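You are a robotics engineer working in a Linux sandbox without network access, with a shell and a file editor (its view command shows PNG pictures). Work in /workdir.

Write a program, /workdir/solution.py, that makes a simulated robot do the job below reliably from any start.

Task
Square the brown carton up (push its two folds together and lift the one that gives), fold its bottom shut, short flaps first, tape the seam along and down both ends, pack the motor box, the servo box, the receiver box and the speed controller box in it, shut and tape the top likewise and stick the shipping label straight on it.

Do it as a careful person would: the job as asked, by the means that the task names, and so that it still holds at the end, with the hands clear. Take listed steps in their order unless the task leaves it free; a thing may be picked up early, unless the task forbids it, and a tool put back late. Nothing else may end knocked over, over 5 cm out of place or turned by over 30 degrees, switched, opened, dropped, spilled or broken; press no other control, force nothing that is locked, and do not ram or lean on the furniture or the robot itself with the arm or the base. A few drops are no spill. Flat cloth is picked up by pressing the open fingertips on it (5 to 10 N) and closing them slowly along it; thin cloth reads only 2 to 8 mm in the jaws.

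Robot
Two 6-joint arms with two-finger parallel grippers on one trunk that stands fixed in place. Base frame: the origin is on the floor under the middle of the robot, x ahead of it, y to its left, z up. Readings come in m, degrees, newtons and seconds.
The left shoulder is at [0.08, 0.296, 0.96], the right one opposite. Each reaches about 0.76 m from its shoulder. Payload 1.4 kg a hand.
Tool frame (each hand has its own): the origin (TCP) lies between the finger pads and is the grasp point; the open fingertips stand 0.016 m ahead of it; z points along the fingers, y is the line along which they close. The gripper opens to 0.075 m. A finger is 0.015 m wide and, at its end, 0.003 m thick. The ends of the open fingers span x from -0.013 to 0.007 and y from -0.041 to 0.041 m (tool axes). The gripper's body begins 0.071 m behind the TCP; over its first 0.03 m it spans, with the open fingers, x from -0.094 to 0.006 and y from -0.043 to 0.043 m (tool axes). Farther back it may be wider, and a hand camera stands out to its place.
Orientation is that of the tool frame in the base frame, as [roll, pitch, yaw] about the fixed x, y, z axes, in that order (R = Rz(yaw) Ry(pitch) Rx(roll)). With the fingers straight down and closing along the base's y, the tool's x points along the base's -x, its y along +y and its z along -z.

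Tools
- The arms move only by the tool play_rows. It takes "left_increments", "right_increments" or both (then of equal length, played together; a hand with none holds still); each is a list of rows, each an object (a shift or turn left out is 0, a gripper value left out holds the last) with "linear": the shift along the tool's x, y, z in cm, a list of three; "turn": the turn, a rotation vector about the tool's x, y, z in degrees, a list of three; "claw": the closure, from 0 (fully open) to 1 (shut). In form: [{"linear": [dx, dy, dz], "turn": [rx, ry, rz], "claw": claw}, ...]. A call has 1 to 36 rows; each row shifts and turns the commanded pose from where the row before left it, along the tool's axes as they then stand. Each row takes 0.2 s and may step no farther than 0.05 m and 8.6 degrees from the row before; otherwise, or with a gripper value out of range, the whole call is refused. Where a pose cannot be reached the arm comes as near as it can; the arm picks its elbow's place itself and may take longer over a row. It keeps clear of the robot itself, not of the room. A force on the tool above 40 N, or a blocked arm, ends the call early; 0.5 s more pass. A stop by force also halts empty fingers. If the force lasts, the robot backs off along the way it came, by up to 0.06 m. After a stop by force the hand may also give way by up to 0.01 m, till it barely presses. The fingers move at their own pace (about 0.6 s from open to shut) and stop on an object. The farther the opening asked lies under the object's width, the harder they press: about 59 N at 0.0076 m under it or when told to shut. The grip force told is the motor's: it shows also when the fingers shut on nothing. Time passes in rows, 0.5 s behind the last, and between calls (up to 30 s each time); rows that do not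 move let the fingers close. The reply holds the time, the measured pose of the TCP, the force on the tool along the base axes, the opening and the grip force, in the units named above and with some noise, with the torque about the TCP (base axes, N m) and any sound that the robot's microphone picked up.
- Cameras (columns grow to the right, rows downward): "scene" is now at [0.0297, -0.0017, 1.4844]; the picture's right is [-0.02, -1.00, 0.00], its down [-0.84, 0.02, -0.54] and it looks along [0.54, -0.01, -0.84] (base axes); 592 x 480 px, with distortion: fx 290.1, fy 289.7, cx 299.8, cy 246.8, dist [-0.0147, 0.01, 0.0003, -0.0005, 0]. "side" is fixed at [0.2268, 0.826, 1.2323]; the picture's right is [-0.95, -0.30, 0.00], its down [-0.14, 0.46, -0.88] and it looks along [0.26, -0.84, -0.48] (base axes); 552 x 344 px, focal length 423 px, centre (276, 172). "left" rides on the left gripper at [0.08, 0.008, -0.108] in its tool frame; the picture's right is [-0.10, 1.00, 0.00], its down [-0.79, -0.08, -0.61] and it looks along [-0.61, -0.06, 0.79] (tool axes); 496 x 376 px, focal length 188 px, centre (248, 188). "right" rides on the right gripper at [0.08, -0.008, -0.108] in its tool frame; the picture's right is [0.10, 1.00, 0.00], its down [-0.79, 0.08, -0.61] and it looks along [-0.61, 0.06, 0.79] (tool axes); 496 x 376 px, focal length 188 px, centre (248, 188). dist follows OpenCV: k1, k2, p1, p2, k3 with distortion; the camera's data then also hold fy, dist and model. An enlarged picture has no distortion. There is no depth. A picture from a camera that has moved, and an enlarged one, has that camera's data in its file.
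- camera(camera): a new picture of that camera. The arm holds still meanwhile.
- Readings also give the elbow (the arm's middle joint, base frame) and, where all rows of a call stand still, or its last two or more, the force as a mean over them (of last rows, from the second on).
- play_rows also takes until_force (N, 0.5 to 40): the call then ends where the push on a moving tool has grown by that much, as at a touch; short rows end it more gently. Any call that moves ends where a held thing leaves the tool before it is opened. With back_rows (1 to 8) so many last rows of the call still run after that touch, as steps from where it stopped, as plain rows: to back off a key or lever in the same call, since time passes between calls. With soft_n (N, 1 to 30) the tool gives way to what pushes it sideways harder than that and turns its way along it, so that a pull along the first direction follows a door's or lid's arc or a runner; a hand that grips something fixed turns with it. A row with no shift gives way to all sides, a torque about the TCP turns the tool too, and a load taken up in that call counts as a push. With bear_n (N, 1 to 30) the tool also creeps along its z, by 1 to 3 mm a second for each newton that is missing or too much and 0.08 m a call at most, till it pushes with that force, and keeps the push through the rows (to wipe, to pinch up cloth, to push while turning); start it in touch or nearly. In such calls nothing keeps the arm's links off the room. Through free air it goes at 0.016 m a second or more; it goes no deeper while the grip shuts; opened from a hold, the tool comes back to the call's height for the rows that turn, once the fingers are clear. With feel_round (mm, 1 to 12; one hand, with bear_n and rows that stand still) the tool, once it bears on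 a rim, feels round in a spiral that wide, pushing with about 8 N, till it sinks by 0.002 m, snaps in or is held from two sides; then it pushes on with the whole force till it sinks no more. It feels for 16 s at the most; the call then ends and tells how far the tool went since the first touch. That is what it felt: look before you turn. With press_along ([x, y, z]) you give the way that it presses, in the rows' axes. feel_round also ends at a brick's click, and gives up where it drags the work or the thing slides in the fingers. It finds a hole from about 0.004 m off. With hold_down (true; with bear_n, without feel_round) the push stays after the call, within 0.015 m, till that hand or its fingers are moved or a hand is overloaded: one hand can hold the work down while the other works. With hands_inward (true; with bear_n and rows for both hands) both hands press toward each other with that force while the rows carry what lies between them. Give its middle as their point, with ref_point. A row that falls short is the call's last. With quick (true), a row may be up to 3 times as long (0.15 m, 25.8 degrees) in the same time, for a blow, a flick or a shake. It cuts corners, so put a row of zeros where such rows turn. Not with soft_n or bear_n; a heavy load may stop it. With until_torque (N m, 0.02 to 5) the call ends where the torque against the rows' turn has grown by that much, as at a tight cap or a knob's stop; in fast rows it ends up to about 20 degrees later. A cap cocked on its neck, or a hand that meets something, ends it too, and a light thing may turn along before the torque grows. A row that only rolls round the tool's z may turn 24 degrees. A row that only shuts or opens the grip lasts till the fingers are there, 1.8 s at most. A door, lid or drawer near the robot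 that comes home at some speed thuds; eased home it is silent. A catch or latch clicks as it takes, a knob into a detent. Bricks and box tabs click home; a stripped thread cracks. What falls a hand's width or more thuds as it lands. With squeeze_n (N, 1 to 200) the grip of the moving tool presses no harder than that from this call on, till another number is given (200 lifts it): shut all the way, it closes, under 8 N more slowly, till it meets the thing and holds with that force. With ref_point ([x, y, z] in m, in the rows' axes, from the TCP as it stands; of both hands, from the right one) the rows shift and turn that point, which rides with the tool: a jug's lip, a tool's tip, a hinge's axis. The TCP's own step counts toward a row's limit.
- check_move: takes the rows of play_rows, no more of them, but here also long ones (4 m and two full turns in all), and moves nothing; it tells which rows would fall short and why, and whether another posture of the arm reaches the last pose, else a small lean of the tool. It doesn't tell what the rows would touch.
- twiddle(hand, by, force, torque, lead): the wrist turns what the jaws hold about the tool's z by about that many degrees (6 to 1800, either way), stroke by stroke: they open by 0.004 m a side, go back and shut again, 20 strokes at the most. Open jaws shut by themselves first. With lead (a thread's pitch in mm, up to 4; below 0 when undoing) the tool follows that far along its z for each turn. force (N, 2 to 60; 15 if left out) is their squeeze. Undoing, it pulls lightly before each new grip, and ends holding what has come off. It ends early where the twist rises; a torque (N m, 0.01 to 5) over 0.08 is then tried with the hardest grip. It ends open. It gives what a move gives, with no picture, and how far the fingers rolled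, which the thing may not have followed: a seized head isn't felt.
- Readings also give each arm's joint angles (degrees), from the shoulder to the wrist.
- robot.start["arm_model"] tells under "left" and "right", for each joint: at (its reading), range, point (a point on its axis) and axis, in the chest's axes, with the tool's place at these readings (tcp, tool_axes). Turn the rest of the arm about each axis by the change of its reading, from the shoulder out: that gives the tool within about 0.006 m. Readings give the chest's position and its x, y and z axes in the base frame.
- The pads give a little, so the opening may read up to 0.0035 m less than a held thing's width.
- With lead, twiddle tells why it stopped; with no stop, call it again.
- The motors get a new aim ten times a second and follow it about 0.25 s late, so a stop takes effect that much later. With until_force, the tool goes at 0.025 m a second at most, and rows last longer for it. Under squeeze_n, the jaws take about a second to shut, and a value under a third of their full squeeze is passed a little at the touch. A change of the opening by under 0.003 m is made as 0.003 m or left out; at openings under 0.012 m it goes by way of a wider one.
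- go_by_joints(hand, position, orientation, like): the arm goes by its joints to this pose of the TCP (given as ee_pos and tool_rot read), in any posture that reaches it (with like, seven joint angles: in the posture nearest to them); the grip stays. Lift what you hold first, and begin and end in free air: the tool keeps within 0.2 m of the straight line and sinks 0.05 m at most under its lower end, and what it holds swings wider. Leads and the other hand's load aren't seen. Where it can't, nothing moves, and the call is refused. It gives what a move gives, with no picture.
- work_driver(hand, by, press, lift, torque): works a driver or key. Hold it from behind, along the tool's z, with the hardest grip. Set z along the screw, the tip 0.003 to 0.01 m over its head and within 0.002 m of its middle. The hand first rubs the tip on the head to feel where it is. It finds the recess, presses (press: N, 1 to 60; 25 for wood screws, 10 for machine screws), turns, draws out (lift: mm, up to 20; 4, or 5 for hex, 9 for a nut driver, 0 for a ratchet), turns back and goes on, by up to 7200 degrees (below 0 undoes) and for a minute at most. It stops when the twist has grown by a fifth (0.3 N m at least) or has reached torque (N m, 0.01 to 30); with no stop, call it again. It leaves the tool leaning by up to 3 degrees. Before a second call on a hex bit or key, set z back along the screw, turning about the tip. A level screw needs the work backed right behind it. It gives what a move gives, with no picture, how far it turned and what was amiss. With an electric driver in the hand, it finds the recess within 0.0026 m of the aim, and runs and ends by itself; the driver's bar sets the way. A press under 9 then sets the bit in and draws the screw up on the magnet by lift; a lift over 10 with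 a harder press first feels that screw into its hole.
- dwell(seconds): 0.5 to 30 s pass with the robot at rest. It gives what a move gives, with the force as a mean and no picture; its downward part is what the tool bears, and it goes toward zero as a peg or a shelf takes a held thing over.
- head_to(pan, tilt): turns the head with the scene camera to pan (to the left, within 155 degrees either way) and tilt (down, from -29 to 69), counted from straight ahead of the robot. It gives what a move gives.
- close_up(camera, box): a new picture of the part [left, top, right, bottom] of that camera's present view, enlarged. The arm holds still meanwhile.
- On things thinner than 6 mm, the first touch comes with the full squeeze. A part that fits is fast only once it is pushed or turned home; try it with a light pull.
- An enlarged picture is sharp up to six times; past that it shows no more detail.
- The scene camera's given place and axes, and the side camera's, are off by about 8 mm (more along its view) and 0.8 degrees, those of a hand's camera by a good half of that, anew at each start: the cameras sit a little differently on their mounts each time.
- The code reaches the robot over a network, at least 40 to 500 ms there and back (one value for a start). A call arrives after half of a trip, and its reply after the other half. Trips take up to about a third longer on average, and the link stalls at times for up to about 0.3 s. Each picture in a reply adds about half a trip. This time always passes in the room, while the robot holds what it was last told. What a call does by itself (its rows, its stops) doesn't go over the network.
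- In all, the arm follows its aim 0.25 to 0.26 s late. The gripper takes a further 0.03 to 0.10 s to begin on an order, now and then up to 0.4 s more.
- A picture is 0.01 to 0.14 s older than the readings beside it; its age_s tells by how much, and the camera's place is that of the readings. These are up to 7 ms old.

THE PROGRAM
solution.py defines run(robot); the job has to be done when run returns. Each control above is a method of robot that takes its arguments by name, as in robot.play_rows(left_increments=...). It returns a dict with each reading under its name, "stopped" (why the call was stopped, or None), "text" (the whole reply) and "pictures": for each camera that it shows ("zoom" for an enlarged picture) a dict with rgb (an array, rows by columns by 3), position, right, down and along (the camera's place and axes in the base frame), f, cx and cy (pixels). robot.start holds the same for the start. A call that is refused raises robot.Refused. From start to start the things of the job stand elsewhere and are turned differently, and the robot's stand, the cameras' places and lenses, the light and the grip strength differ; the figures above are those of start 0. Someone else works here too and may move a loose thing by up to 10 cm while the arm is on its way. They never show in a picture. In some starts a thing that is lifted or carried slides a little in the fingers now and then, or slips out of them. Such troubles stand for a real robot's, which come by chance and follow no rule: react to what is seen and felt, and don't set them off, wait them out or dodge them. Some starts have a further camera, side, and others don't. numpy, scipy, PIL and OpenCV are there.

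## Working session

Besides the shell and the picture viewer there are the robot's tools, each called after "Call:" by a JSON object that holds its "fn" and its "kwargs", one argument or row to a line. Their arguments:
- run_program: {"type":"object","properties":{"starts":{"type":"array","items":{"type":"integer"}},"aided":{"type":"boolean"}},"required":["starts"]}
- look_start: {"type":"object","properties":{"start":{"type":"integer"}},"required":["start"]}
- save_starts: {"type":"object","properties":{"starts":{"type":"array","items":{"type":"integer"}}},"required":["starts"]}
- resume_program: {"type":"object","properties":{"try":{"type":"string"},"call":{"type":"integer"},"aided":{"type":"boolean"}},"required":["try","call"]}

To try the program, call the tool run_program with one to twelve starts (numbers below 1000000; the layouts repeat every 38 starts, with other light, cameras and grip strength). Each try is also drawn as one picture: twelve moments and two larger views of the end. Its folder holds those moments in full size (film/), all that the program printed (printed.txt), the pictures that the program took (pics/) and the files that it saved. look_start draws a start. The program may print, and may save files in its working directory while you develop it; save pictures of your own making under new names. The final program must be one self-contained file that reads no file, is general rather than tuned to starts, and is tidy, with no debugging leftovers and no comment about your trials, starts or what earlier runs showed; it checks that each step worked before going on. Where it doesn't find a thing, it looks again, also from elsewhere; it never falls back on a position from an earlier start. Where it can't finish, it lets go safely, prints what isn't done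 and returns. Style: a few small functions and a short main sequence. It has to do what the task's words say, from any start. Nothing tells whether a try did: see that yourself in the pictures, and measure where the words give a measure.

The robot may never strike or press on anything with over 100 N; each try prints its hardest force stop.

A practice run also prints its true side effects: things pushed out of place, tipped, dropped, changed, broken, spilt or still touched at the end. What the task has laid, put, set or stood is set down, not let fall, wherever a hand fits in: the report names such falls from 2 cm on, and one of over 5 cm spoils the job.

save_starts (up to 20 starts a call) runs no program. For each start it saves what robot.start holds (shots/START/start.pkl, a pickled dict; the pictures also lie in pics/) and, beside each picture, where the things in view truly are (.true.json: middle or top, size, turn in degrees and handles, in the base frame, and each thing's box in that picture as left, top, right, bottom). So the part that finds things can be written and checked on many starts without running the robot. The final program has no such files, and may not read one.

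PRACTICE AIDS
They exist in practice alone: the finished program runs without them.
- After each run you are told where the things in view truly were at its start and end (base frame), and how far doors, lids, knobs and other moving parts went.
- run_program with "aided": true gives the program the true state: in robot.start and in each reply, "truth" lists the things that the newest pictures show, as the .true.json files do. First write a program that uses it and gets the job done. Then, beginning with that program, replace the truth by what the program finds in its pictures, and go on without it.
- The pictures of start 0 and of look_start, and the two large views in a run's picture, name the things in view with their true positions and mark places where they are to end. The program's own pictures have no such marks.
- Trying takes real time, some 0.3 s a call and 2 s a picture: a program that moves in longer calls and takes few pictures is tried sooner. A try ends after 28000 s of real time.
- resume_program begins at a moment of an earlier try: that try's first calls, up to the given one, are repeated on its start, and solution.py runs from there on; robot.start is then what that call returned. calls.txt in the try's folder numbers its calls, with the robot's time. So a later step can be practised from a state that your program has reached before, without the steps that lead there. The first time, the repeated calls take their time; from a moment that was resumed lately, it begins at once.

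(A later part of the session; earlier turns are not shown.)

```bash
cd /workdir && ls exp tools && cat src/dev.py && for f in lib1 lib2 lib3 lib4; do echo "#### $f"; cat exp/$f.py; done
```

```text
exp:
e1.py
e10.py
e11.py
e12.py
e13.py
e14.py
e15.py
e16.py
e17.py
e18.py
e19.py
e2.py
e20.py
e21.py
e22.py
e23.py
e24.py
e25.py
e26.py
e27.py
e28.py
e29.py
e3.py
e30.py
e31.py
e32.py
e33.py
e34.py
e35.py
e36.py
e37.py
e38.py
e39.py
e4.py
e40.py
e41.py
e5.py
e6.py
e7.py
e8.py
e9.py
f1.py
lib1.py
lib2.py
lib3.py
lib4.py

tools:
bodyfit.py
cal1.py
cal10.py
cal2.py
cal3.py
cal4.py
cal5.py
cal6.py
cal7.py
cal8.py
cal9.py
col1.py
common.py
k1.py
k10.py
k11.py
k12.py
k13.py
k14.py
k15.py
k16.py
k17.py
k18.py
k19.py
k2.py
k3.py
k4.py
k5.py
k6.py
k7.py
k8.py
k9.py
lay.py
montage.py
scan.py
show.sh
t1.py
t2.py
truth.py
v1.py
v2.py
v3.py
v4.py
v5.py
import json, pickle
np.set_printoptions(precision=4,suppress=True,linewidth=220)
CAL={15:dict(left=([0.65,0.28,-0.8,-0.71,1.59,-1.32],[0.1,0.2,0,-0.7,-0.3,0.4]),right=([-0.03,-0.51,0.25,-0.88,0.02,0.74],[0.4,-0.1,0,6.3,0.1,-6.3]),scene=[-0.11,-0.08,0.52,0.25,-0.94,1.9])}
class B(Rig):
    def __init__(s,robot,cal=15):
        Rig.__init__(s,robot); s.log=[]; s.T={}; s.cams={}; s.last=robot.start
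        if 'left_ee_pos' not in s.reply: pass
        for h in HANDS: s.zero[h]=vec(*CAL[cal][h][0]); s.mount[h]=vec(*CAL[cal][h][1])
        s.note(s.last)
    def note(s,r):
        for t in r.get('truth',[]) or []: s.T[t['name']]=t
    def move(s,ways,*a,**kw):
        ok=Rig.move(s,ways,*a,**kw); r=s.reply
        extra=[l for l in r['text'].split('\n') if not l.startswith(('left_','right_','chest','head','clock','left joints','right joints','stops so far','hardest press'))]
        if extra: print('   ',[e[:170] for e in extra])
        s.log.append((r['clock'],dict(s.sent))); pickle.dump(s.log,open('sent.pkl','wb'))
        if not ok: print('    STOP',r['stopped'],[(h,s.pose(h)[0],joints_for(h,*s.pose(h)).round(0),s.force(h)) for h in ways])
        return ok
    def go(s,tag='',quiet=False,**kw):
        W={h:kw.pop(h) for h in HANDS if h in kw}
        for h,w in W.items():
            m=min(margin(h,*x) for x in w)
            if m<2: print('!! margin',tag,h,round(m,1),joints_for(h,*min(w,key=lambda x:margin(h,*x))))
        ok=s.move(W,**kw); r=s.reply
        for h in W:
            pm,Rm=s.pose(h); p,R=W[h][-1]
            if not quiet or not ok: print(f"{tag} {h[0]} t={r['clock']} at",pm,'err',((pm-p)*1000).round(1),'rot',turn_of(Rm@R.T).round(1),'F',r[h+'_contact_force'],'gap',r[h+'_finger_gap'],'' if ok else 'STOP')
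        return ok
    def by(s,h,d,tag='',**kw):
        p,R=s.aim(h); return s.go(tag,**{h:[(p+d,R)]},**kw)
    def pic(s,cam):
        r=s.robot.camera(camera=cam); s.note(r); s.last=r; return r['pictures'][cam]
    def zoom(s,cam,P,half):
        if cam in ('scene','side'):
            if cam not in s.cams: s.cams[cam]=s.robot.start['pictures'].get(cam) or s.pic(cam)
            pic=s.cams[cam]
        else: pic=s.pic(cam)
        d=np.array(P)-pic['position']; z=d@pic['along']
        u=pic['cx']+pic['f']*(d@pic['right'])/z; v=pic['cy']+pic['f']*(d@pic['down'])/z
        k=half*pic['f']/z; H,Wd=pic['rgb'].shape[:2]
        r=s.robot.close_up(camera=cam,box=[int(max(0,u-k)),int(max(0,v-k*H/Wd)),int(min(Wd,u+k)),int(min(H,v+k*H/Wd))]); s.note(r); s.last=r
        return r['pictures']['zoom']
    def carton(s):
        T={t['name']:t for t in s.last.get('truth',[])}
        c=T.get('brown carton')
        print('   carton',c and (c['centre'],c['yaw'],c['tilt']),{n[13:].replace('bottom','B').replace('top','T').replace(' flap',''):t['now'] for n,t in sorted(T.items()) if n.startswith('brown carton') and 'now' in t and abs(t['now'])>1.5 and n[13:]!='back wall'})
def cpose(b):
    T={t['name'][13:]:t for t in b.last['truth'] if t['name'].startswith('brown carton')}
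    A=[np.array(T[n]['axis'])*k for n,k in (('back bottom flap',1),('front top flap',1),('front bottom flap',-1),('back top flap',-1)) if n in T]
    Bb=[-np.array(T[n]['axis']) for n in ('left wall','right wall','back wall') if n in T]
    a=unit(np.mean(A,0)); bb=np.mean(Bb,0) if Bb else Z*np.sign(T['inside']['top'][2]-T['']['centre'][2]); bb=unit(bb-(bb@a)*a); n=np.cross(a,bb)
    th=[T[k]['now'] for k in ('left wall','right wall') if k in T]+[180-T[k]['now'] for k in ('back wall',) if k in T]; th=th[0] if th else 90
    return np.array(T['']['centre'])+(0.0018+0.075*sind(th))*n+0.075*cosd(th)*a,np.column_stack([a,bb,n])
def see(b,c='scene',P=(0.38,0.03,0.82),half=0.24):
    b.zoom(c,vec(*P),half); b.carton()
def heading(v): return np.degrees(np.arctan2(v[1],v[0]))
def resumed(robot,run=None,cal=15):
    if 'left_ee_pos' not in robot.start:
        r=robot.dwell(seconds=0.5); r['pictures']={}; robot.start.update(r)
    b=B(robot,cal)
    if run:
        import glob
        b.log=[l for l in pickle.load(open(glob.glob('/workdir/runs/%03d_*/sent.pkl'%run)[0],'rb')) if l[0]<=robot.start['clock']+0.05]; b.sent=dict(b.log[-1][1])
    return b
def swing(hand,a,b_,n=8):
    q0,q1=joints_for(hand,*a),joints_for(hand,*b_)
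    return [pose_at(hand,q0+(q1-q0)*(i+1)/n) for i in range(n)]
def world(b,carton=True):
    T=b.T
    for n in BOXES:
        if n in T: b.things[n]=[(vec(*T[n]['centre']),rot(Z,T[n]['yaw']),vec(*BOXES[n][0]))]
    b.things['card']=[(vec(0.70,0.02,0.83),rot(Z,-3),vec(0.09,0.19,0.12))]
    b.things['feeder']=[(vec(0.575,0.377,0.757),LEVEL,vec(0.07,0.065,0.04))]
    b.things['gun']=[(vec(0.52,0.56,0.75),LEVEL,vec(0.155,0.065,0.03))]
    if carton:
        c,A=cpose(b); b.things['carton']=[(c,A,vec(0.109,0.1265,0.0785))]
#### lib1
EDGE=vec(0.007,0,0.016)
def clampR(inward,d,beta): return frame(inward*cosd(beta)+d*sind(beta),x=inward*sind(beta)-d*cosd(beta))
def carry(b,c0,yaw0,phi,steps,F=10,beta=42,gap=0.04,look=False):
    def P(h,c,yaw,turn,off,f=0):
        a=rot(Z,yaw)@X; fw=np.cross(Z,a); d=cosd(phi+turn)*fw-sind(phi+turn)*Z; inward=SIDE[h]*a
        return loaded(h,at(c-(0.1086+off)*inward,clampR(inward,d,beta),EDGE),f*inward,EDGE)
    b.go('out',**{h:swing(h,b.aim(h),(P(h,c0,yaw0,0,0.05)[0]+0.07*Z,P(h,c0,yaw0,0,0.05)[1]))+[P(h,c0,yaw0,0,0.02),P(h,c0,yaw0,0,0.008)] for h in HANDS},claw=1-gap/OPEN)
    b.go('squeeze',**{h:[P(h,c0,yaw0,0,0),P(h,c0,yaw0,0,0,F)] for h in HANDS},step=0.005,turn=2)
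    if look: see(b)
    b.go('carry',**{h:[P(h,*s,0,F) for s in steps] for h in HANDS},step=0.015,turn=5)
    if look: see(b)
    b.go('free',**{h:[P(h,*steps[-1],0),P(h,*steps[-1],0.01),P(h,*steps[-1],0.05)] for h in HANDS},step=0.008,turn=3,quiet=True)
def turn_steps(c0,c1,yaw0,yaw1,h0,h1,w1=None):
    out=[]
    for t in range(0,91,10):
        c=c0+(c1-c0)*t/90; c[2]=0.72+h0*cosd(t)+h1*sind(t)+0.012; out.append((c,yaw0+(yaw1-yaw0)*min(1,t/45),t))
    return out+[(vec(*c1[:2],0.72+h1-0.002),yaw1,90)]
def hold(c,A,psi,bend,flip=-1,r=0.056):
    a,b,n=A.T; out=-b*cosd(bend)+n*sind(bend); nn=n*cosd(bend)+b*sind(bend)
    return c-0.0505*b+0.0767*n+r*out,frame(-out*cosd(psi)+a*sind(psi),y=flip*nn)
def orient(az,tilt,roll):
    lean=rot(Z,az)@X; return rot(np.cross(Z,lean),tilt)@rot(Z,roll)@DOWN
def tipat(hinge,inw,phi,r=0.055,off=0.006): return hinge+r*(sind(phi)*inw+cosd(phi)*Z)+off*(-cosd(phi)*inw+sind(phi)*Z)
def cnow(b):
    T={t['name'][13:]:t for t in b.last['truth'] if t['name'].startswith('brown carton')}
    c,A=cpose(b); th=[T[k]['now'] for k in ('left wall','right wall') if k in T]+[180-T[k]['now'] for k in ('back wall',) if k in T]
    return c,A,(th[0] if th else 90)
def stand_up(b,goal,gyaw,psi=-30,bend=28):
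    see(b); world(b); c,A=cpose(b); yaw=heading(A[:,0])
    p,R=hold(c,A,psi,bend); p0=hold(c,A,psi,3)[0]+0.005*A[:,0]; pre=(p0-0.05*R[:,2],R)
    b.travel('left',(vec(0.30,0.45,0.95),DOWN))
    b.travel('right',pre,[(p0,R)],opening=0.06); b.grip('right',0)
    def P(t,lift=0.02,bd=None):
        u=t/90; y=yaw+(gyaw-yaw)*u**2; Ak=rot(Z,y)@rot(X,-t)
        ck=c+(goal-c)*u; ck[2]=0.72+0.0785*cosd(t)+0.1265*sind(t)+lift
        return hold(ck,Ak,psi,bend-bend*u if bd is None else bd)
    b.go('turn',right=[P(t) for t in range(0,91,15)]+[P(90,-0.002),P(90,-0.004,10)],step=0.02,turn=5)
    see(b); world(b)
import itertools
def flapb(hinge,inw,phi,w):
    u=sind(phi)*inw+cosd(phi)*Z; t=np.cross(Z,inw); return hinge+0.038*u,np.column_stack([u,t,np.cross(u,t)]),vec(0.038,w,0.002)
def pick_fold(b,h,hinge,inw,shift,phis,extra,w=0.07):
    o=OTHER[h]; ob=arm_balls(o,joints_for(o,*b.pose(o)),b.gap(o))[0]; t=np.cross(Z,inw); L=[]
    for az,tilt,roll in itertools.product(range(-180,180,30),(10,20,30,40,50),range(-180,180,30)):
        R=orient(az,tilt,roll); P=[at(tipat(hinge,inw,f)+shift,R) for f in phis]; m=min(margin(h,*p) for p in P)
        if m<5: continue
        Bs=arm_balls(h,np.array([joints_for(h,*p) for p in P]))
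        k=min(min(clearance(B[2:14],[flapb(hinge,inw,f,w)])+0.012,clearance(B[14:],[flapb(hinge,inw,f,w)]),clearance(B,extra+FIXED)) for B,f in zip(Bs,phis))
        k2=clearance(Bs,[],ob).min()
        L.append((min(m/25,k/0.015,k2/0.05),(az,tilt,roll),round(m),round(k*1000),round(k2*1000)))
    L.sort(); print('pick',L[-3:]); return orient(*L[-1][1])
def ctop(b):
    c,A,th=cnow(b); a,_,n=A.T; a=unit(a*vec(1,1,0)); n=unit(n*vec(1,1,0)); return c,a,n
def gun_grasp(origin,yaw,rev,ga=0,u=-0.21):
    G=rot(Z,yaw); roller=origin+G@vec(0.1415,-0.0505,0)
    return roller+G@vec(u,0.033,-0.004),G@rot(Y,-ga)@rot(Z,180*rev)@DOWN
def up(P,h): return P[0]+h*Z,P[1]
LPARK=(vec(0.16,0.66,0.97),rot(Z,60)@DOWN)
def gun(b,P=(0.5,0.55,0.75)):
    pic=b.zoom('scene',vec(*P),0.22); T={t['name']:t for t in b.last['truth']}; g=T.get('red tape gun'); v=find_gun(pic)
    if v: v=(v[0]-v[1]@vec(0.1415,-0.0505,0),heading(v[1][:,0]))
    print('   gun',g and (g['centre'],g['yaw'],g['tilt']),v); return (vec(*g['centre']),g['yaw']) if g else v
def gun_axes(s,al):
    g1=-(cosd(al)*Z+sind(al)*s); g3=np.cross(Z,s); return np.column_stack([g1,np.cross(g3,g1),g3])
def gtool(roller,G,ga=10,u=-0.21):
    return roller+G@vec(u,0.033,-0.004), G@rot(Y,-ga)@rot(Z,180)@DOWN
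GUNB=np.array([(0,0,w,0.014) for w in (-0.02,0,0.02)]+[(-0.04,0.02,0,0.03)]+[(-0.105+0.03*np.cos(t),0.061+0.03*np.sin(t),0,0.034) for t in np.arange(0,6.2,1.05)]+[(u,0.033,0,0.02) for u in (-0.18,-0.22,-0.25,-0.28)])
def gunload(ga=10,u=-0.21):
    p,R=gtool(np.zeros(3),np.eye(3),ga,u); return np.column_stack([(GUNB[:,:3]-p)@R,GUNB[:,3]])
def push(b,ways,most=0.045,tag='',**kw):
    for k in range(max(len(w) for w in ways.values())):
        aims={}
        for h,w in ways.items():
            goal=w[min(k,len(w)-1)]; p,R=b.aim(h)
            off=joints_for(h,p,R)-joints_for(h,*b.pose(h)); off*=min(1,most/np.linalg.norm(p+R@TIP-b.tip(h)))
            aims[h]=[pose_at(h,joints_for(h,*goal)+off)]
        if not b.move(aims,**kw): return False
        if tag: print('  ',tag,k,[(((b.tip(h)-w[min(k,len(w)-1)][0]-w[min(k,len(w)-1)][1]@TIP)*1000).round(0),b.force(h)) for h,w in ways.items()]); see(b)
    return True
def crease(b,h,rb,z=0.897):
    c,a,n=ctop(b); top=vec(*c[:2],z); s=a*np.sign(a[0]); n=np.cross(s,Z)
    Rl=frame(-Z*cosd(40)+n*sind(40),x=-n); lean=rot(Z,-120)@s; Rr=frame(-Z*cosd(55)-sind(55)*lean,x=lean)
    def P(h,phi,off=0.005,r=0.061,f=0,fz=0):
        inw=SIDE[h]*n
        return loaded(h,at(tipat(top-0.0768*inw,inw,phi,r,off=off),Rl if h=='left' else Rr),f*inw-fz*Z)
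    g=OTHER[h]
    b.go('near',**{g:[P(g,0,0.025,0.07),P(g,0,0.02,rb),P(g,0,r=rb)],h:[P(h,0,0.025,0.07),P(h,0,0.02),P(h,0)]},step=0.02,quiet=True)
    b.move({g:[P(g,0,r=rb,f=4)],h:[P(h,10,f=5)]})
    push(b,{h:[P(h,f) for f in (22,36,52)],g:[P(g,0,r=rb)]},tag=h)
    b.go('flat',**{g:[P(g,0,r=rb,f=2),P(g,0,r=rb)],h:[P(h,70,r=0.057,f=3,fz=5),P(h,90,r=0.054,fz=8)]},quiet=True); see(b)
    b.robot.dwell(seconds=5)
    p,R=b.pose(h); b.go('up',**{h:[(p+0.065*Z,R)]},quiet=True); b.go('off',**{g:[P(g,0,0.03,rb),P(g,0,0.03,0.07)]},quiet=True); see(b)
#### lib2
def tips(b,steps,F=14,look=0,lean=45):
    def P(h,m,yaw,off=0,f=0):
        s=rot(Z,yaw)@X*SIDE[h]
        return loaded(h,at(m+(0.1126+off)*s,orient(105*SIDE[h],lean,20)),-f*s)
    for h in ('right','left'): b.travel(h,up(P(h,*steps[0],0.03),0.02),[P(h,*steps[0],0.012)],opening=0)
    b.go('squeeze',**{h:[P(h,*steps[0]),P(h,*steps[0],f=F)] for h in HANDS},step=0.006)
    parts=np.array_split(np.arange(1,len(steps)),look) if look else [range(1,len(steps))]
    for part in parts:
        b.go('carry',**{h:[P(h,*steps[k],f=F) for k in part] for h in HANDS},step=0.012,quiet=True)
        if look: see(b)
    b.go('free',**{h:[P(h,*steps[-1]),P(h,*steps[-1],0.03)] for h in HANDS},step=0.012,quiet=True)
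def arc(m,yaw,foot,back,high):
    top=np.degrees(np.arctan2(back,high)); S=[(m,yaw)]
    P=lambda t: vec(foot[0]+high*sind(t)-back*cosd(t),foot[1],0.72+high*cosd(t)+back*sind(t))
    for t in np.linspace(0,top,5)[1:]:
        u=t/top; p=m+(P(top)-m)*u; p[2]=P(t)[2]; S.append((p,yaw+(90-yaw)*u))
    return S+[(P(t),90) for t in np.linspace(top,90,5)[1:]]+[(P(90)-0.006*Z,90)]
def cshell(top,s,spread):
    n=np.cross(s,Z); A=np.column_stack([n,s,Z]); bl=[]
    for k in (-1,1):
        bl.append((vec(*top[:2],0.81)+k*0.075*n,A,vec(0.002,0.107,0.089)))
        bl.append((vec(*top[:2],0.77)+k*0.105*s,A,vec(0.075,0.002,0.05)))
        R=A@rot(X,-k*spread); bl.append((vec(*top[:2],0.8195)+k*0.105*s+R@(0.038*Z),R,vec(0.075,0.002,0.038)))
    return bl
def upright(b):
    c,a,n=ctop(b); s=a*np.sign(a@vec(1,1,0)); return c,s,np.cross(s,Z)
#### lib3
SLOTS={"receiver box":(-0.031,-0.047,0.026),"motor box":(0.031,-0.017,0.008),"speed controller box":(-0.031,0.05,-0.015),"servo box":(0.031,0.059,-0.016)}
def box_grip(middle,axes,half,lean,along=0,tilt=0):
    return at(middle+(half[2]-0.015)*Z+along*axes[:,0],axes@rot(X,tilt)@rot(Y,-lean)@DOWN)
def ease(b,h,poses,gap,but=()):
    m=min(margin(h,*p) for p in poses)
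    if m<0: return m/10
    k=b.room(h,gap,but)(np.array([joints_for(h,*p) for p in poses])).min()
    return min(m/10,(k+0.002)/0.004)
def best_grip(b,name,leans,tilts,along=0,hands=('right',)):
    middle,axes,half=b.things[name][0]; L=[]
    for h,k,lean,tilt in itertools.product(hands,(0,180),leans,tilts):
        P=box_grip(middle,axes@rot(Z,k),half,lean,along,tilt)
        L.append((min(ease(b,h,[up(P,0.003),up(P,0.06)],2*half[1]+0.02,[name]),1.2)-abs(tilt)/30-abs(lean)/300,h,k,lean,tilt))
    L.sort(); print(name,L[-2:]); return L[-1]
def take(b,name,h,k,lean,tilt,along=0):
    middle,axes,half=b.things[name][0]; P=box_grip(middle,axes@rot(Z,k),half,lean,along,tilt)
    b.travel(h,up(P,0.06),opening=min(0.075,2*half[1]+0.022)); b.go('down',**{h:[P]},step=0.015); b.grip(h,0); print('gap',b.gap(h))
    del b.things[name]; b.go('lift',**{h:[up(P,0.06)]},step=0.02,quiet=True)
    Q=box_grip(np.zeros(3),LEVEL,half,lean,along)
    b.load[h]=np.column_stack([(CUBE*(half-0.01)-Q[0])@Q[1],np.full(8,0.012)])
def drop(b,h,half):
    b.grip(h,2*half[1]+0.008); b.load[h]=()
def park(b,name,spot,yaw):
    half=vec(*BOXES[name][0]); _,h,k,lean,tilt=best_grip(b,name,range(0,61,10),(0,-10,10,-20,20,-30,30)); take(b,name,h,k,lean,tilt)
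    goal=vec(*spot,0.72+half[2]); P=box_grip(goal,rot(Z,yaw),half,lean)
    b.travel(h,up(P,0.06)); b.go('set',**{h:[P]},step=0.015); drop(b,h,half); b.go('up',**{h:[up(P,0.06)]},quiet=True)
    b.things[name]=[(goal,rot(Z,yaw),half)]
def pack(b,name,top,s):
    n=np.cross(s,Z); lane,where,along=SLOTS[name]; lean=6+150*(where+along); half=vec(*BOXES[name][0])
    sc,h,k,_,_=best_grip(b,name,[lean],[0],along)
    if sc<0.3: return False
    take(b,name,h,k,lean,0,along)
    def P(z,u,extra=0):
        A=rot(Z,heading(s))@rot(X,-9 if lane>0 else 7*(1-u))@rot(Y,-extra)
        m=vec(*top[:2],0.7275+half[2]+z)+(lane*(1-0.75*u)+0.008*u)*n+(where-u*(where+along-0.015))*s
        return box_grip(m,A,half,lean,along)
    W=[P(0.19,1,18-lean),P(0.12,1,(18-lean)/4),P(0.075,1),P(0.048,0),P(0.004,0)]
    print('margins',[round(margin(h,*w)) for w in W],(1000*b.room(h)(np.array([joints_for(h,*w) for w in W]))).round())
    b.travel(h,W[0]); b.go('in',right=W[1:],step=0.015); see(b); drop(b,h,half)
    b.go('out',right=W[-2::-1],step=0.025,quiet=True); return True
def short(h,top,s,phi,off=0.006,dz=0,lean=40,r=0.058):
    inw=-SIDE[h]*s
    return at(tipat(top-0.105*inw,inw,phi,r,off=off)+dz*Z,frame(-Z*cosd(lean)+inw*sind(lean),x=-inw))
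def spread(b,top,s):
    P=lambda h,*a,**k: short(h,top,s,*a,**k)
    for h in ('right','left'): b.travel(h,P(h,0,-0.035,0.03),opening=0.075)
    b.go('in',**{h:[P(h,0,-0.032)] for h in HANDS}); see(b)
    b.go('spread',**{h:[P(h,-f,o) for f,o in ((0,-0.022),(20,-0.014),(40,-0.008),(60,-0.005),(80,-0.005),(100,-0.005),(112,-0.005))] for h in HANDS},step=0.015); see(b)
    b.robot.dwell(seconds=3)
    b.go('up',**{h:[P(h,-f,-0.008) for f in (100,80,60)]+[P(h,-55,-0.04)] for h in HANDS},step=0.02,quiet=True); see(b)
#### lib4
def cblock(b,top,s,z):
    b.things['carton']=[(vec(*top[:2],(z+0.72)/2),rot(Z,heading(s)),vec(0.109,0.079,(z-0.72)/2+0.003))]
def hold_and_gun(b,z,o,gy):
    see(b); c,s,n=upright(b); top=vec(*c[:2],z); print('top',top,heading(s))
    p,R=b.aim('left'); b.go('off',left=[(p+0.02*Z-0.16*n,R)],quiet=True)
    lean=rot(Z,-138)@s; Rh=frame(-Z*cosd(52)-sind(52)*lean,x=lean)
    H=lambda z,f=0: loaded('right',at(top+0.055*s+(z+0.007)*Z,Rh),-f*Z)
    b.go('over',right=[H(0.08),H(0.055)],claw=0,quiet=True); b.go('hold',right=[H(0.025,5),H(0,15)],step=0.02); see(b); b.zoom('side',top,0.2)
    cblock(b,top,s,z)
    G=gun_grasp(o,gy,1,10); b.travel('left',up(G,0.07),opening=0.06); del b.things['gun']
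    b.go('down',left=[G],step=0.02,quiet=True); b.grip('left',0); print(b.gap('left'))
    b.go('lift',left=[up(G,0.1)],step=0.02,quiet=True); see(b)
    b.load['left']=gunload()
def tape(b,z):
    c,s,n=upright(b); top=vec(*c[:2],z); T=top+0.002*Z; cblock(b,top,s,z)
    p,R=gtool(np.zeros(3),np.eye(3)); RO=-p@R; side=[0.0]
    b.weight['left']=(4.0,(vec(-0.125,0.04,0)-p)@R)
    def L(d,dz,al,F=0*Z): return loaded('left',gtool(T+d*s+dz*Z+side[0]*n,gun_axes(s,al)),F,RO)
    def rep(tag,d=None,fix=True):
        p,R=b.pose('left'); q=p+R@RO-T; G=R@gtool(np.zeros(3),np.eye(3))[1].T
        print(tag,'roller',(1000*vec(q@s,q@n,q[2])).round(1),'al',np.degrees(np.arctan2(-G[:,0]@s,-G[2,0])).round(1),'dq',(joints_for('left',*b.aim('left'))-joints_for('left',p,R)).round(1),b.force('left'),b.force('right'))
        if fix: side[0]-=0.7*q@n
        if d is not None: b.zoom('side',top+d*s,0.13); b.carton()
    b.travel('left',L(-0.15,-0.02,-8))
    b.move({'left':[L(-0.14,-0.04,-8)]},step=0.008); rep('air',-0.08)
    b.move({'left':[L(-0.116,-0.04,-8,6*s)]},step=0.008); rep('wall')
    b.move({'left':[L(-0.116,-0.002,-8,6*s)]},step=0.008); rep('up')
    b.move({'left':[L(-0.118,0.0,-8),L(-0.118,0.022,-8),L(-0.095,0.022,-6),L(-0.095,0.012,-6,-8*Z)]},step=0.008); rep('corner')
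    b.move({'left':[L(-0.035,0.012,0,-8*Z)]},step=0.01); rep('top')
    p,R=b.pose('right'); b.go('lift',right=[(p+0.03*Z,R),(p+0.04*Z+0.12*n,R)],quiet=True)
    b.move({'left':[L(0.06,0.012,25,-8*Z)]},step=0.01); rep('top',0)
    c,_,_=upright(b); top=vec(*c[:2],z); T=top+0.002*Z; print(top); cblock(b,top,s,z)
    lam=30; Rc=frame(-Z*cosd(lam)+s*sind(lam),x=n); inner=vec(-0.003,0.039*np.sign(Rc[:,1]@s),0.016)
    C=lambda dd,dz,F=0*Z: loaded('right',at(T+(-0.1086+0.0765*cosd(lam)-0.004+dd)*s+dz*Z+0.0*n,Rc,inner),F,inner)
    b.travel('right',C(-0.02,0.03)); b.go('clamp',right=[C(-0.01,0.005),C(0,0,-10*Z)],step=0.01)
    b.move({'left':[L(0.10,0.012,35,-8*Z)]},step=0.01); rep('top',0.05)
    b.move({'left':[L(0.10,0.016,38),L(0.135,0.016,50),L(0.135,-0.008,60)]},step=0.008); rep('out',0.08)
    b.move({'left':[L(0.118,-0.008,60,-6*s)],'right':[C(0,0,-10*Z+4*s)]},step=0.008); rep('wall2',0.08)
    b.move({'left':[L(0.118,-0.06,60,-6*s)]},step=0.008); rep('down',0.08)
    for al in (45,35):
        b.move({'left':[L(0.118,-0.06,al,-6*s)]},step=0.008,turn=4); rep('tilt')
    b.move({'left':[L(0.13,-0.06,35),L(0.16,-0.06,35)],'right':[C(0,0,-10*Z)]},step=0.008); rep('away',0.08)
    b.go('lift',right=[C(-0.01,0.03),C(-0.03,0.06)],quiet=True)
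    b.travel('right',(vec(0.25,-0.25,0.98),DOWN))
def gun_down(b,o,gy):
    G=gun_grasp(o,gy,1,10)
    b.travel('left',up(G,0.08)); b.go('down',left=[up(G,0.01),G],step=0.015); b.weight['left']=(0,TIP); b.go('rest',left=[G]); b.grip('left',0.06); b.go('up',left=[up(G,0.08)],quiet=True); b.load['left']=()
    b.things['gun']=[(o,rot(Z,gy),vec(0.155,0.065,0.03))]
```

```bash
cd /workdir && for f in e5 e21 e22 e39 e32 e33 e35 e36 e38; do echo "#### $f"; cat exp/$f.py; done; cat tools/common.py tools/t2.py
```

```text
#### e5
def run(robot):
    b=B(robot)
    def see(c='scene'):
        b.zoom(c,vec(0.37,0.08,0.75),0.28); b.carton()
    I=b.T['brown carton inside']; yaw=I['yaw']; a=rot(Z,yaw)@X; bb=np.cross(Z,a)
    C=vec(*I['top'][:2],0.72)+0.045*bb; fl,hr=C-0.105*a,C+0.105*a
    R0=rot(Z,yaw+90)@DOWN
    RL=rot(bb,-40)@R0; RR=rot(bb,45)@R0
    g=0.006
    b.path('over',left=[tip(fl-g*a+0.03*Z,RL),tip(fl-g*a+0.01*Z,RL),tip(fl-g*a-0.001*Z,RL)],right=[tip(hr+0.17*a+0.03*Z,RR),tip(hr+0.17*a+0.01*Z,RR),tip(hr+0.17*a-0.004*Z,RR)],claw=1,quiet=True)
    zl,zr=[tip_of(b.pose(h))[2]-0.72+0.00013*b.r[h+'_contact_force'][2] for h in HANDS]; print('table',zl,zr)
    zr+=0.0045
    def rep(tag):
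        l,r=tip_of(b.pose('left')),tip_of(b.pose('right'))
        print(tag,'t',b.r['clock'],'span %.1f'%(1000*np.linalg.norm(l-r)),'al %.1f zl %.1f zr %.1f'%(1000*(l-fl)@a,1000*(l[2]-.72),1000*(r[2]-.72)),'FL',b.r['left_contact_force'],'FR',b.r['right_contact_force'],b.r['stopped'])
    b.path('in',right=[tip(hr+0.17*a+zr*Z,RR),tip(hr+(0.15-g)*a+zr*Z,RR)],step=0.005,quiet=True); rep('in')
    L0=tip_of(b.pose('left')); L0[2]=0.72+zl
    def poses(th,P,tilt,lift=0):
        up=0.0
        d=vec(0.21+0.15*cosd(th),0,0)[0]*a+(0.15*sind(th)+lift)*Z
        u=unit(d)
        return dict(left=[loaded('left',tip(L0+up*Z,RL),P*u*vec(1,1,0.5))],right=[loaded('right',tip(L0+d+(zr-zl-0.0052)*Z,rot(bb,tilt)@R0),-P*u)])

    def do(seq,tag):
        W=[poses(*x) for x in seq]
        b.path('s',left=[w['left'][0] for w in W],right=[w['right'][0] for w in W],step=0.008,quiet=True); rep(tag); see()

    do([(2,8,45,0),(2,16,48,0.015),(5,20,52,0.025),(15,17,55,0.02),(30,11,55,0.015),(45,7,55,0.015),(60,5,55,0.01),(75,4,50,0.005),(90,4,45,0.0),(100,4,40,-0.003)],'100')
    # right tip holds it down, left leaves
    def rt(th,dz,tilt,fx=3): return loaded('right',tip(hr+0.15*cosd(th)*a+(0.15*sind(th)+0.0035+dz)*Z,rot(bb,tilt)@R0),-fx*a-8*Z)
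    b.path('hold',right=[rt(100,0,35)],step=0.004); 
    b.path('leave',left=[tip(fl-0.06*a+0.02*Z,RL),tip(fl-0.14*a+0.12*Z,rot(bb,-10)@R0)],quiet=True); see()
    b.path('over',right=[rt(t,0,35) for t in (110,120,130,140)],step=0.008); see()
    b.path('over',right=[rt(t,0,35) for t in (150,)],step=0.008); see()
    b.path('back',right=[rt(t,0.003,35,0) for t in (140,130,120,110,100,90,80)],step=0.01)
    b.by('right',0.03*Z,quiet=True); see()
    for hold in (30,):
        I=b.T['brown carton']; a=rot(Z,I['yaw'])@X; C=vec(*I['centre'][:2],0.72); th0=180-b.T['brown carton back wall']['now']
        def top(th,dz,fx=2): return loaded('right',tip(C+(0.06+0.15*cosd(th))*a+(0.15*sind(th)+0.007+dz)*Z,R0),-fx*a-8*Z)
        b.path('on',right=[top(th0,0.04),top(th0,0,2)],step=0.01)
        b.path('over',right=[top(t,0) for t in np.linspace(th0,135,8)],step=0.008); see()
        b.r=robot.dwell(seconds=hold); see()
        b.path('back',right=[top(t,0.002,0) for t in np.linspace(135,85,8)],step=0.01)
        b.by('right',0.03*Z,quiet=True); see()
    b.r=robot.dwell(seconds=20); see()
#### e21
def run(robot):
    b=resumed(robot,36)
    see(b); world(b)
    c,a,n=ctop(b); top=vec(*c[:2],0.8935)
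    def P(h,phi,off=0.006,dz=0,lean=40,r=0.058):
        inw=SIDE[h]*a
        return at(tipat(top-0.105*inw,inw,phi,r,off=off)+dz*Z,frame(-Z*cosd(lean)+inw*sind(lean),x=-inw))
    del b.things['carton']; b.things['carton']=[(c-0.03*Z,cpose(b)[1],vec(0.109,0.0965,0.0785))]
    b.go('near',**{h:[P(h,55,0.012)] for h in HANDS},step=0.02)
    for last,hold_ in ((140,0),(140,20),(150,0),(158,0)):
        seq=[(90,40,.058),(110,40,.058),(125,36,.055),(last-8,186-last,.05),(last,176-last,.05)]
        b.go('fold',**{h:[P(h,f,lean=l,r=r) for f,l,r in seq] for h in HANDS},step=0.015); see(b)
        if hold_: robot.dwell(seconds=hold_)
        b.go('back',**{h:[P(h,f,0.012,lean=l,r=r) for f,l,r in seq[::-1]+[(65,40,.058)]] for h in HANDS},step=0.02,quiet=True); see(b)
    robot.dwell(seconds=20); see(b)
#### e22
def run(robot):
    b=resumed(robot,39)
    b.go('up',**{h:[(b.aim(h)[0]+vec(0,0.08*SIDE[h],0.03),b.aim(h)[1])] for h in HANDS})
    see(b); world(b); c,A=cpose(b); yaw=heading(A[:,0])
    b.travel('left',LPARK)
    o,gy=gun(b); del b.things['gun']
    P=gun_grasp(o,gy,0)
    b.travel('left',up(P,0.07),opening=0.06); b.go('down',left=[P],step=0.02,quiet=True); b.grip('left',0); print(b.gap('left'))
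    b.go('lift',left=[up(P,0.1)],step=0.02,quiet=True)
    y2=102; o2=vec(0.37,0.40,0.749)-rot(Z,y2)@vec(-0.0685,-0.0175,0); Q=gun_grasp(o2,y2,0)
    b.go('carry',left=swing('left',b.aim('left'),up(Q,0.1))+[up(Q,0.02),Q],step=0.02,quiet=True); b.grip('left',0.06); b.go('up',left=[up(Q,0.07)],quiet=True)
    o,gy=o2,y2
    b.things['gun']=[(o,rot(Z,gy),vec(0.155,0.065,0.03))]
    b.travel('left',LPARK); o,gy=gun(b,(0.35,0.45,0.75)); print(o2,o,gy)
    psi=-50; H=hold(c,A,psi,7); b.travel('right',(H[0]+vec(-0.005,-0.035,0.05),rot(X,10)@H[1]),[H],opening=0.05); b.grip('right',0)
    W=[hold(c+(vec(0.40,0.05,c[2])-c)*u+0.003*Z,rot(Z,(-145-yaw)*u)@A,psi,5) for u in np.linspace(0,1,7)]
    b.go('yaw',right=W+[up(W[-1],-0.003)],step=0.015,turn=5,quiet=True); b.grip('right',0.05); b.by('right',0.05*Z-0.03*b.aim('right')[1][:,2],quiet=True); see(b); world(b)
    b.things['gun']=[(o,rot(Z,gy),vec(0.155,0.065,0.03))]
    c,a,n=ctop(b); top=vec(*c[:2],0.897); s=-a; print('top',top,a)
    Rl=frame(-Z*cosd(40)+n*sind(40),x=-n); lean=rot(Z,-120)@s; Rr=frame(-Z*cosd(55)-sind(55)*lean,x=lean)
    def P(h,phi,off=0.006,dz=0):
        inw=SIDE[h]*n
        return at(tipat(top-0.0768*inw,inw,phi,0.052,off=off)+dz*Z,Rl if h=='left' else Rr)
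    for h in ('right','left'): b.travel(h,P(h,0,0.04,0.02),opening=0.075*(h=='left'))
    b.go('near',**{h:[P(h,-5,0.006)] for h in HANDS},step=0.012,quiet=True); see(b)
    b.go('fold',**{h:[P(h,f) for f in (20,45,70,90)] for h in HANDS},step=0.04); see(b)
    b.go('fold',**{h:[P(h,f) for f in (97,)] for h in HANDS},step=0.012); see(b)
    b.go('back',**{h:[P(h,f,0.012) for f in (90,70,50,30)]+[P(h,20,0.03,0.03)] for h in HANDS},step=0.02,quiet=True); see(b)
#### e39
def longs(b,z=0.897,lam=25,look=True,N=10):
    c,a,n=ctop(b); top=vec(*c[:2],z); s=a*np.sign(a[0]); n=np.cross(s,Z)
    Rl=frame(-Z*cosd(lam)+n*sind(lam),x=-s); lean=rot(Z,-120)@s; Rr=frame(-Z*cosd(55)-sind(55)*lean,x=lean)
    inner=vec(-0.003,0.039*np.sign(Rl[:,1]@n),0.016)
    def P(h,phi,off=0.004,r=0.061,f=0,fz=0,ds=0):
        inw=SIDE[h]*n; pt=inner if h=='left' else TIP
        return loaded(h,at(tipat(top-0.0768*inw,inw,phi,r,off=off)+ds*s,Rl if h=='left' else Rr,pt),f*inw-fz*Z,pt)
    b.travel('right',P('right',0,0.035,0.07),opening=0); b.travel('left',P('left',0,0.04,0.07),opening=0.075)
    b.go('near',right=[P('right',0,0.02,0.028),P('right',0,r=0.028)],left=[P('left',0,0.02),P('left',0)],step=0.02)
    A=[(8,3.5,0),(24,5.5,1),(40,5,3),(58,3,4.5),(75,1.5,6)]
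    b.go('first',left=[P('left',p,f=f,fz=fz) for p,f,fz in A]+[P('left',90,r=0.066,fz=N)],right=[P('right',0,r=0.028,f=f) for p,f,fz in A]+[P('right',0,r=0.028)],step=0.04)
    if look: see(b); b.zoom('side',top,0.16)
    b.go('rise',right=[P('right',0,0.012,0.028),P('right',0,0.012),P('right',0)],step=0.02)
    b.go('second',right=[P('right',p,f=f,fz=fz) for p,f,fz in A]+[P('right',90,r=0.056,fz=7)],left=[P('left',90,r=0.066,fz=N,f=f) for p,f,fz in A]+[P('left',90,r=0.066,fz=N-3)],step=0.04)
    if look: see(b); b.zoom('side',top,0.16)
    b.robot.dwell(seconds=10)
    b.go('up',**{h:[up(b.pose(h),0.075)] for h in HANDS}); see(b)
def run(robot):
    b=resumed(robot,69)
    see(b); c,s,n=upright(b); top=vec(*c[:2],0.8195)
    world(b,False); b.things={k:v for k,v in b.things.items() if k not in BOXES}; b.things['gun']=[(vec(0.326,0.461,0.749),rot(Z,102),vec(0.155,0.065,0.03))]
    b.things['carton']=cshell(top,s,63)
    P=lambda h,*a,**k: short(h,top,s,*a,**k)
    for h in ('right','left'): b.travel(h,P(h,-80,0.01,r=0.115),opening=0.075)
    b.go('under',**{h:[P(h,-80,0.01,r=0.075),P(h,-70,0.012,r=0.065),P(h,-45,0.012),P(h,-20,0.008)] for h in HANDS},step=0.02); see(b)
    b.go('fold',**{h:[P(h,f) for f in (0,20,45,70,90)] for h in HANDS},step=0.04); see(b)
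    seq=[(110,40,.058),(125,36,.055),(140,30,.05),(152,24,.05)]
    b.go('over',**{h:[P(h,f,lean=l,r=r) for f,l,r in seq] for h in HANDS},step=0.015); see(b)
    robot.dwell(seconds=15)
    b.go('back',**{h:[P(h,f,0.012,lean=l,r=r) for f,l,r in seq[::-1]+[(90,40,.058),(65,40,.058)]]+[P(h,30,0.04,0.02)] for h in HANDS},step=0.02,quiet=True); see(b)
    c,s,n=upright(b); b.things['carton']=cshell(top,s,-87)
    m=vec(*c[:2],0.795); m1=vec(0.39,0.05,0.795); y0=heading(s)
    tips(b,[(m+(m1-m)*u,y0+(35-y0)*u) for u in np.linspace(0,1,7)]); see(b)
    c,s,n=upright(b); b.things['carton']=cshell(vec(*c[:2],0.8195),s,-87)
    longs(b,0.823)
#### e32
def lab(b,cam,P,half=0.12):
    b.zoom(cam,P,half); print('   label',[(t['centre'],t['yaw'],t['tilt']) for t in b.last['truth'] if t['name']=='shipping label'])
def run(robot):
    b=resumed(robot,56)
    b.things['gun']=[(vec(0.332,0.463,0.749),rot(Z,102),vec(0.155,0.065,0.03))]
    b.things['feeder']=[(vec(0.581,0.376,0.757),LEVEL,vec(0.06,0.06,0.038))]
    L=vec(0.555,0.377,0.795); G=L+vec(-0.057+0.003,0.012,0)
    best=[]
    for az in range(-60,61,10):
      for pit in (5,10,15):
        for fl in (1,-1):
            R=frame(rot(Z,az)@vec(cosd(pit),0,-sind(pit)),y=fl*Z); m=min(margin('left',G,R),margin('left',G-0.03*R[:,2],R))
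            if m>0: best.append((round(m),az,pit,fl,round(1000*b.room('left',0.03)(joints_for('left',G,R))[0])))

    az,pit,fl=-40,10,-1
    R=frame(rot(Z,az)@vec(cosd(pit),0,-sind(pit)),y=fl*Z); print(R)
    b.grip('left',0.03)
    b.travel('left',(G-0.04*R[:,2]+0.04*Z,R),[(G-0.04*R[:,2],R)]); b.settle({'left':(G-0.04*R[:,2],R)}); b.go('in',left=[(G,R)],step=0.01); lab(b,'side',L)
    b.grip('left',0); print(b.gap('left')); lab(b,'side',L)
    b.by('left',0.01*Z,'up',step=0.005); lab(b,'side',L)
    b.by('left',0.02*Z-0.02*X,'up',step=0.005); lab(b,'side',L)
    b.by('left',0.06*Z-0.02*X,'up',step=0.01); lab(b,'side',L,0.2); lab(b,'left',L+0.09*Z-0.04*X)
#### e33
def lab(b,cam,P,half=0.12):
    b.zoom(cam,P,half); print('   label',[(t['centre'],t['yaw'],t['tilt']) for t in b.last['truth'] if t['name']=='shipping label'])
def run(robot):
    b=resumed(robot,59)
    top=vec(0.403,0.051,0.899); s=rot(Z,36)@X; n=np.cross(s,Z)
    b.things['carton']=[(top-0.09*Z,rot(Z,36),vec(0.109,0.079,0.09))]
    R=b.aim('left')[1]
    L=top-0.035*s-0.02*n
    lean=rot(Z,-105)@s; Rr=frame(-Z*cosd(50)-sind(50)*lean,x=lean)
    Pr=lambda d,z,f=0: loaded('right',at(L+d*s+z*Z,Rr),-f*Z)
    b.travel('right',Pr(0.035,0.04),opening=0.0); b.go('press',right=[Pr(0.035,0.005),Pr(0.035,0.002,6)],step=0.01); lab(b,'side',top,0.15)
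    b.go('up',right=[Pr(0.035,0.03)],step=0.01); lab(b,'side',top,0.15)
    b.grip('left',0.012); lab(b,'side',top,0.15)
    b.by('left',-0.02*s,'out',step=0.005); lab(b,'side',top,0.15)
    b.by('left',-0.02*s,'out',step=0.005); lab(b,'side',top,0.15)
    b.by('left',0.05*Z-0.12*n,'out',step=0.02)
    b.go('wipe',right=[Pr(0.035,0.002,6),Pr(-0.045,0.002,6)],step=0.01); lab(b,'scene',top,0.15)
    b.go('up',right=[Pr(-0.045,0.04),(Pr(-0.045,0.06)[0]+0.12*n,Rr)],step=0.02); b.by('left',-0.1*n); lab(b,'side',top,0.15); lab(b,'scene',top,0.15); lab(b,'scene',vec(0.70,0.0,0.8),0.16)
#### e35
def tips(b,steps,F=16,look=False,lean=40):
    def P(h,m,yaw,off=0,f=0):
        s=rot(Z,yaw)@X*SIDE[h]
        return loaded(h,at(m+(0.1126+off)*s,orient(105*SIDE[h],45,20)),-f*s)
    for h in ('right','left'): b.travel(h,up(P(h,*steps[0],0.03),0.02),[P(h,*steps[0],0.012)],opening=0)
    b.go('squeeze',**{h:[P(h,*steps[0]),P(h,*steps[0],f=F)] for h in HANDS},step=0.006)
    parts=np.array_split(np.arange(1,len(steps)),4) if look else [range(1,len(steps))]
    for part in parts:
        b.go('carry',**{h:[P(h,*steps[k],f=F) for k in part] for h in HANDS},step=0.012)
        if look: see(b); b.zoom('side',vec(0.4,0.05,0.82),0.25)
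    b.go('free',**{h:[P(h,*steps[-1]),P(h,*steps[-1],0.03)] for h in HANDS},step=0.012,quiet=True)
def run(robot):
    b=resumed(robot,54)
    see(b); world(b)
    b.things['gun']=[(vec(0.326,0.461,0.749),rot(Z,102),vec(0.155,0.065,0.03))]
    c,a,n=ctop(b); s=a*np.sign(a[0]); n=np.cross(s,Z); b.things['carton']=[(c-0.038*Z,cpose(b)[1],vec(0.109,0.09,0.0785))]
    m=vec(*c[:2],0.875)-0.055*n; m1=vec(0.335,0.05,0.875); y0=heading(s)
    S=[(m+(m1-m)*u,y0+(90-y0)*u) for u in np.linspace(0,1,6)]
    S+=[(vec(0.335+0.125*t/90,0.05,0.72+0.155*cosd(t)+0.1335*sind(t)+0.004*(t<90)),90) for t in range(10,91,10)]
    tips(b,S,look=True); see(b); b.pic('side')
#### e36
def run(robot):
    b=resumed(robot,63)
    see(b); world(b); b.things['gun']=[(vec(0.326,0.461,0.749),rot(Z,102),vec(0.155,0.065,0.03))]
    c,A=cpose(b); s=A[:,0]*np.sign(A[1,0]); n=np.cross(s,Z); print(c,A)
    b.things['carton']=[(c-0.038*n,A,vec(0.109,0.09,0.0785))]
    m=c-0.035*n+0.008*Z
    S=arc(m,heading(s),(0.33,0.0),0.0875,0.0865); S+=[(vec(0.388,-0.04,S[-1][0][2]+0.004),90)]
    tips(b,S,look=3); see(b)
    c,s,n=upright(b); top=vec(*c[:2],0.8195); print(top,s); b.things['carton']=cshell(top,s,0)
    def P(h,phi,off=-0.004,dz=0,r=0.058):
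        inw=-SIDE[h]*s
        return at(tipat(top-0.105*inw,inw,phi,r,off=off)+dz*Z,orient(180,22,-30*SIDE[h]))
    for h in ('right','left'): b.travel(h,P(h,0,-0.015,0.04),opening=0)
    b.go('in',**{h:[P(h,0,-0.015)] for h in HANDS},step=0.015); see(b)
    b.go('spread',**{h:[P(h,-f) for f in (0,20,40,60,80,100,115)] for h in HANDS},step=0.015); see(b)
    robot.dwell(seconds=5)
    b.go('up',**{h:[P(h,-f,-0.008) for f in (100,80,60)]+[P(h,-50,-0.02,0.05)] for h in HANDS},step=0.02); see(b)
#### e38
def run(robot):
    b=resumed(robot,64)
    see(b); c,s,n=upright(b); top=vec(*c[:2],0.8195)
    world(b,False); b.things['gun']=[(vec(0.326,0.461,0.749),rot(Z,102),vec(0.155,0.065,0.03))]
    for nme,(x,y,yaw) in {"motor box":(0.569,-0.27,-101),"servo box":(0.447,-0.374,75),"receiver box":(0.429,-0.224,34),"speed controller box":(0.54,-0.132,-75)}.items():
        half=vec(*BOXES[nme][0]); b.things[nme]=[(vec(x,y,0.72+half[2]),rot(Z,yaw),half)]
    b.things['carton']=cshell(top,s,0)
    park(b,'receiver box',(0.35,-0.33),-10)
    b.travel('right',(vec(0.3,-0.3,0.95),DOWN)); see(b); c,s,n=upright(b); top=vec(*c[:2],0.8195)
    spread(b,top,s)
    c,s,n=upright(b); top=vec(*c[:2],0.8195); b.things['carton']=cshell(top,s,62)
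    b.travel('left',(vec(0.25,0.35,0.98),DOWN))
    for name in ("receiver box","motor box","speed controller box","servo box"):
        if not pack(b,name,top,s):
            park(b,name,(0.36,-0.32),-5); print(pack(b,name,top,s))
        b.zoom('right',top-0.08*Z,0.16); b.carton(); print({t['name']:(t['centre'],t['yaw'],t['tilt']) for t in b.last['truth'] if t['name'] in BOXES})
        c,s,n=upright(b); top=vec(*c[:2],0.8195); b.things['carton']=cshell(top,s,64)
import sys,pickle,json,glob
sys.path.insert(0,'/workdir/tools')
exec(open('/workdir/src/base.py').read()); exec(open('/workdir/src/see.py').read())
from PIL import Image,ImageDraw
from montage import montage
from truth import truth
np.set_printoptions(precision=4,suppress=True,linewidth=200)
def load(png):
    p=json.load(open(png[:-4]+'.json')); p={k:(np.array(v) if isinstance(v,list) else v) for k,v in p.items()}
    p['rgb']=np.array(Image.open(png).convert('RGB')); return p
def start(i): return pickle.load(open(f'/workdir/shots/{i}/start.pkl','rb'))
def ortho(pic,z=0.72,x0=0.1,x1=0.95,y0=-0.65,y1=0.8,res=0.003):
    xs=np.arange(x1,x0,-res); ys=np.arange(y1,y0,-res)
    G=np.stack(np.meshgrid(xs,ys,[z],indexing='ij'),-1).reshape(-1,3)
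    uv=project(pic,G).reshape(len(xs),len(ys),2).astype(np.float32)-0.5
    return cv2.remap(pic['rgb'],uv[...,0],uv[...,1],cv2.INTER_CUBIC)
exec(open('/workdir/src/body.py').read())
def Rrpy(a): return Rotation.from_euler('xyz',a,degrees=True).as_matrix()
def draw_balls(im,pic,Bs,col=(0,255,0)):
    uv=project(pic,Bs[:,:3]); z=(Bs[:,:3]-pic['position'])@pic['along']
    for (u,v),r,zz in zip(uv,Bs[:,3],z):
        if zz>0.03: cv2.circle(im,(int(u),int(v)),int(r*pic['f']/zz),col,1,cv2.LINE_AA)

exec(open('/workdir/src/rig.py').read())
exec(open('/workdir/src/carton.py').read())
def draw(E,panels,scale=1):
    im=cv2.resize(E.pic['rgb'],None,fx=scale,fy=scale); P,_=E.samples(panels,0.004)
    for u,v in project(E.pic,P)*scale: cv2.circle(im,(int(u),int(v)),1,(0,255,0),-1)
    return Image.fromarray(im)
exec(open('/workdir/src/look.py').read())
def album(run):
    A,L=pickle.load(open(glob.glob('/workdir/runs/%s*/album.pkl'%run)[0],'rb'))
    for a in A: a['pic']['rgb']=cv2.imdecode(a['pic']['rgb'],1)[...,::-1].copy(); a['pic']['shown']=cv2.imdecode(a['pic']['shown'],0)
    return A,L
def snap(run,k): return pickle.load(open(glob.glob('/workdir/runs/%s*/snap%02d.pkl'%(run,k))[0],'rb'))
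np.set_printoptions(legacy='1.25')
exec(open('/workdir/tools/common.py').read())
for run in sorted(glob.glob('runs/%s_*'%sys.argv[1])):
    run=run[5:]; A,L=album(run); S=snap(run,1); r=S['rig']; T=S['truth']; T.update(truth(int(run.split('start')[1])))
    print(run,len(L['sightings']),len(L['touches']),'edges',np.round(r['edges'],3),'scene',r['mount']['scene'].round(1),[r['mount'][h].round(1) for h in HANDS],[r['error'][h].round(1) for h in HANDS])
    out=[]
    for n,f in r['seen'].items():
        t=T.get({'tape gun': 'red tape gun', 'label': 'shipping label'}.get(n,n)); p=f[0]-(f[1]@vec(0.1415,-0.0505,0) if n=='tape gun' else 0)
        if t: out.append((n[:5],(1000*(p-t['centre'])).round().astype(int).tolist(),round(wrap(heading(f[1][:,0])-t['yaw']-90*(n=='label'),180))))
    c=T.get('brown carton'); print('   ',out,c and ((r['carton'][:2]-(vec(*c['centre'])+0.075*rot(Z,c['yaw'])@X)[:2])*1000).round(),c and round(wrap(r['carton'][2]-c['yaw']-180)))
```

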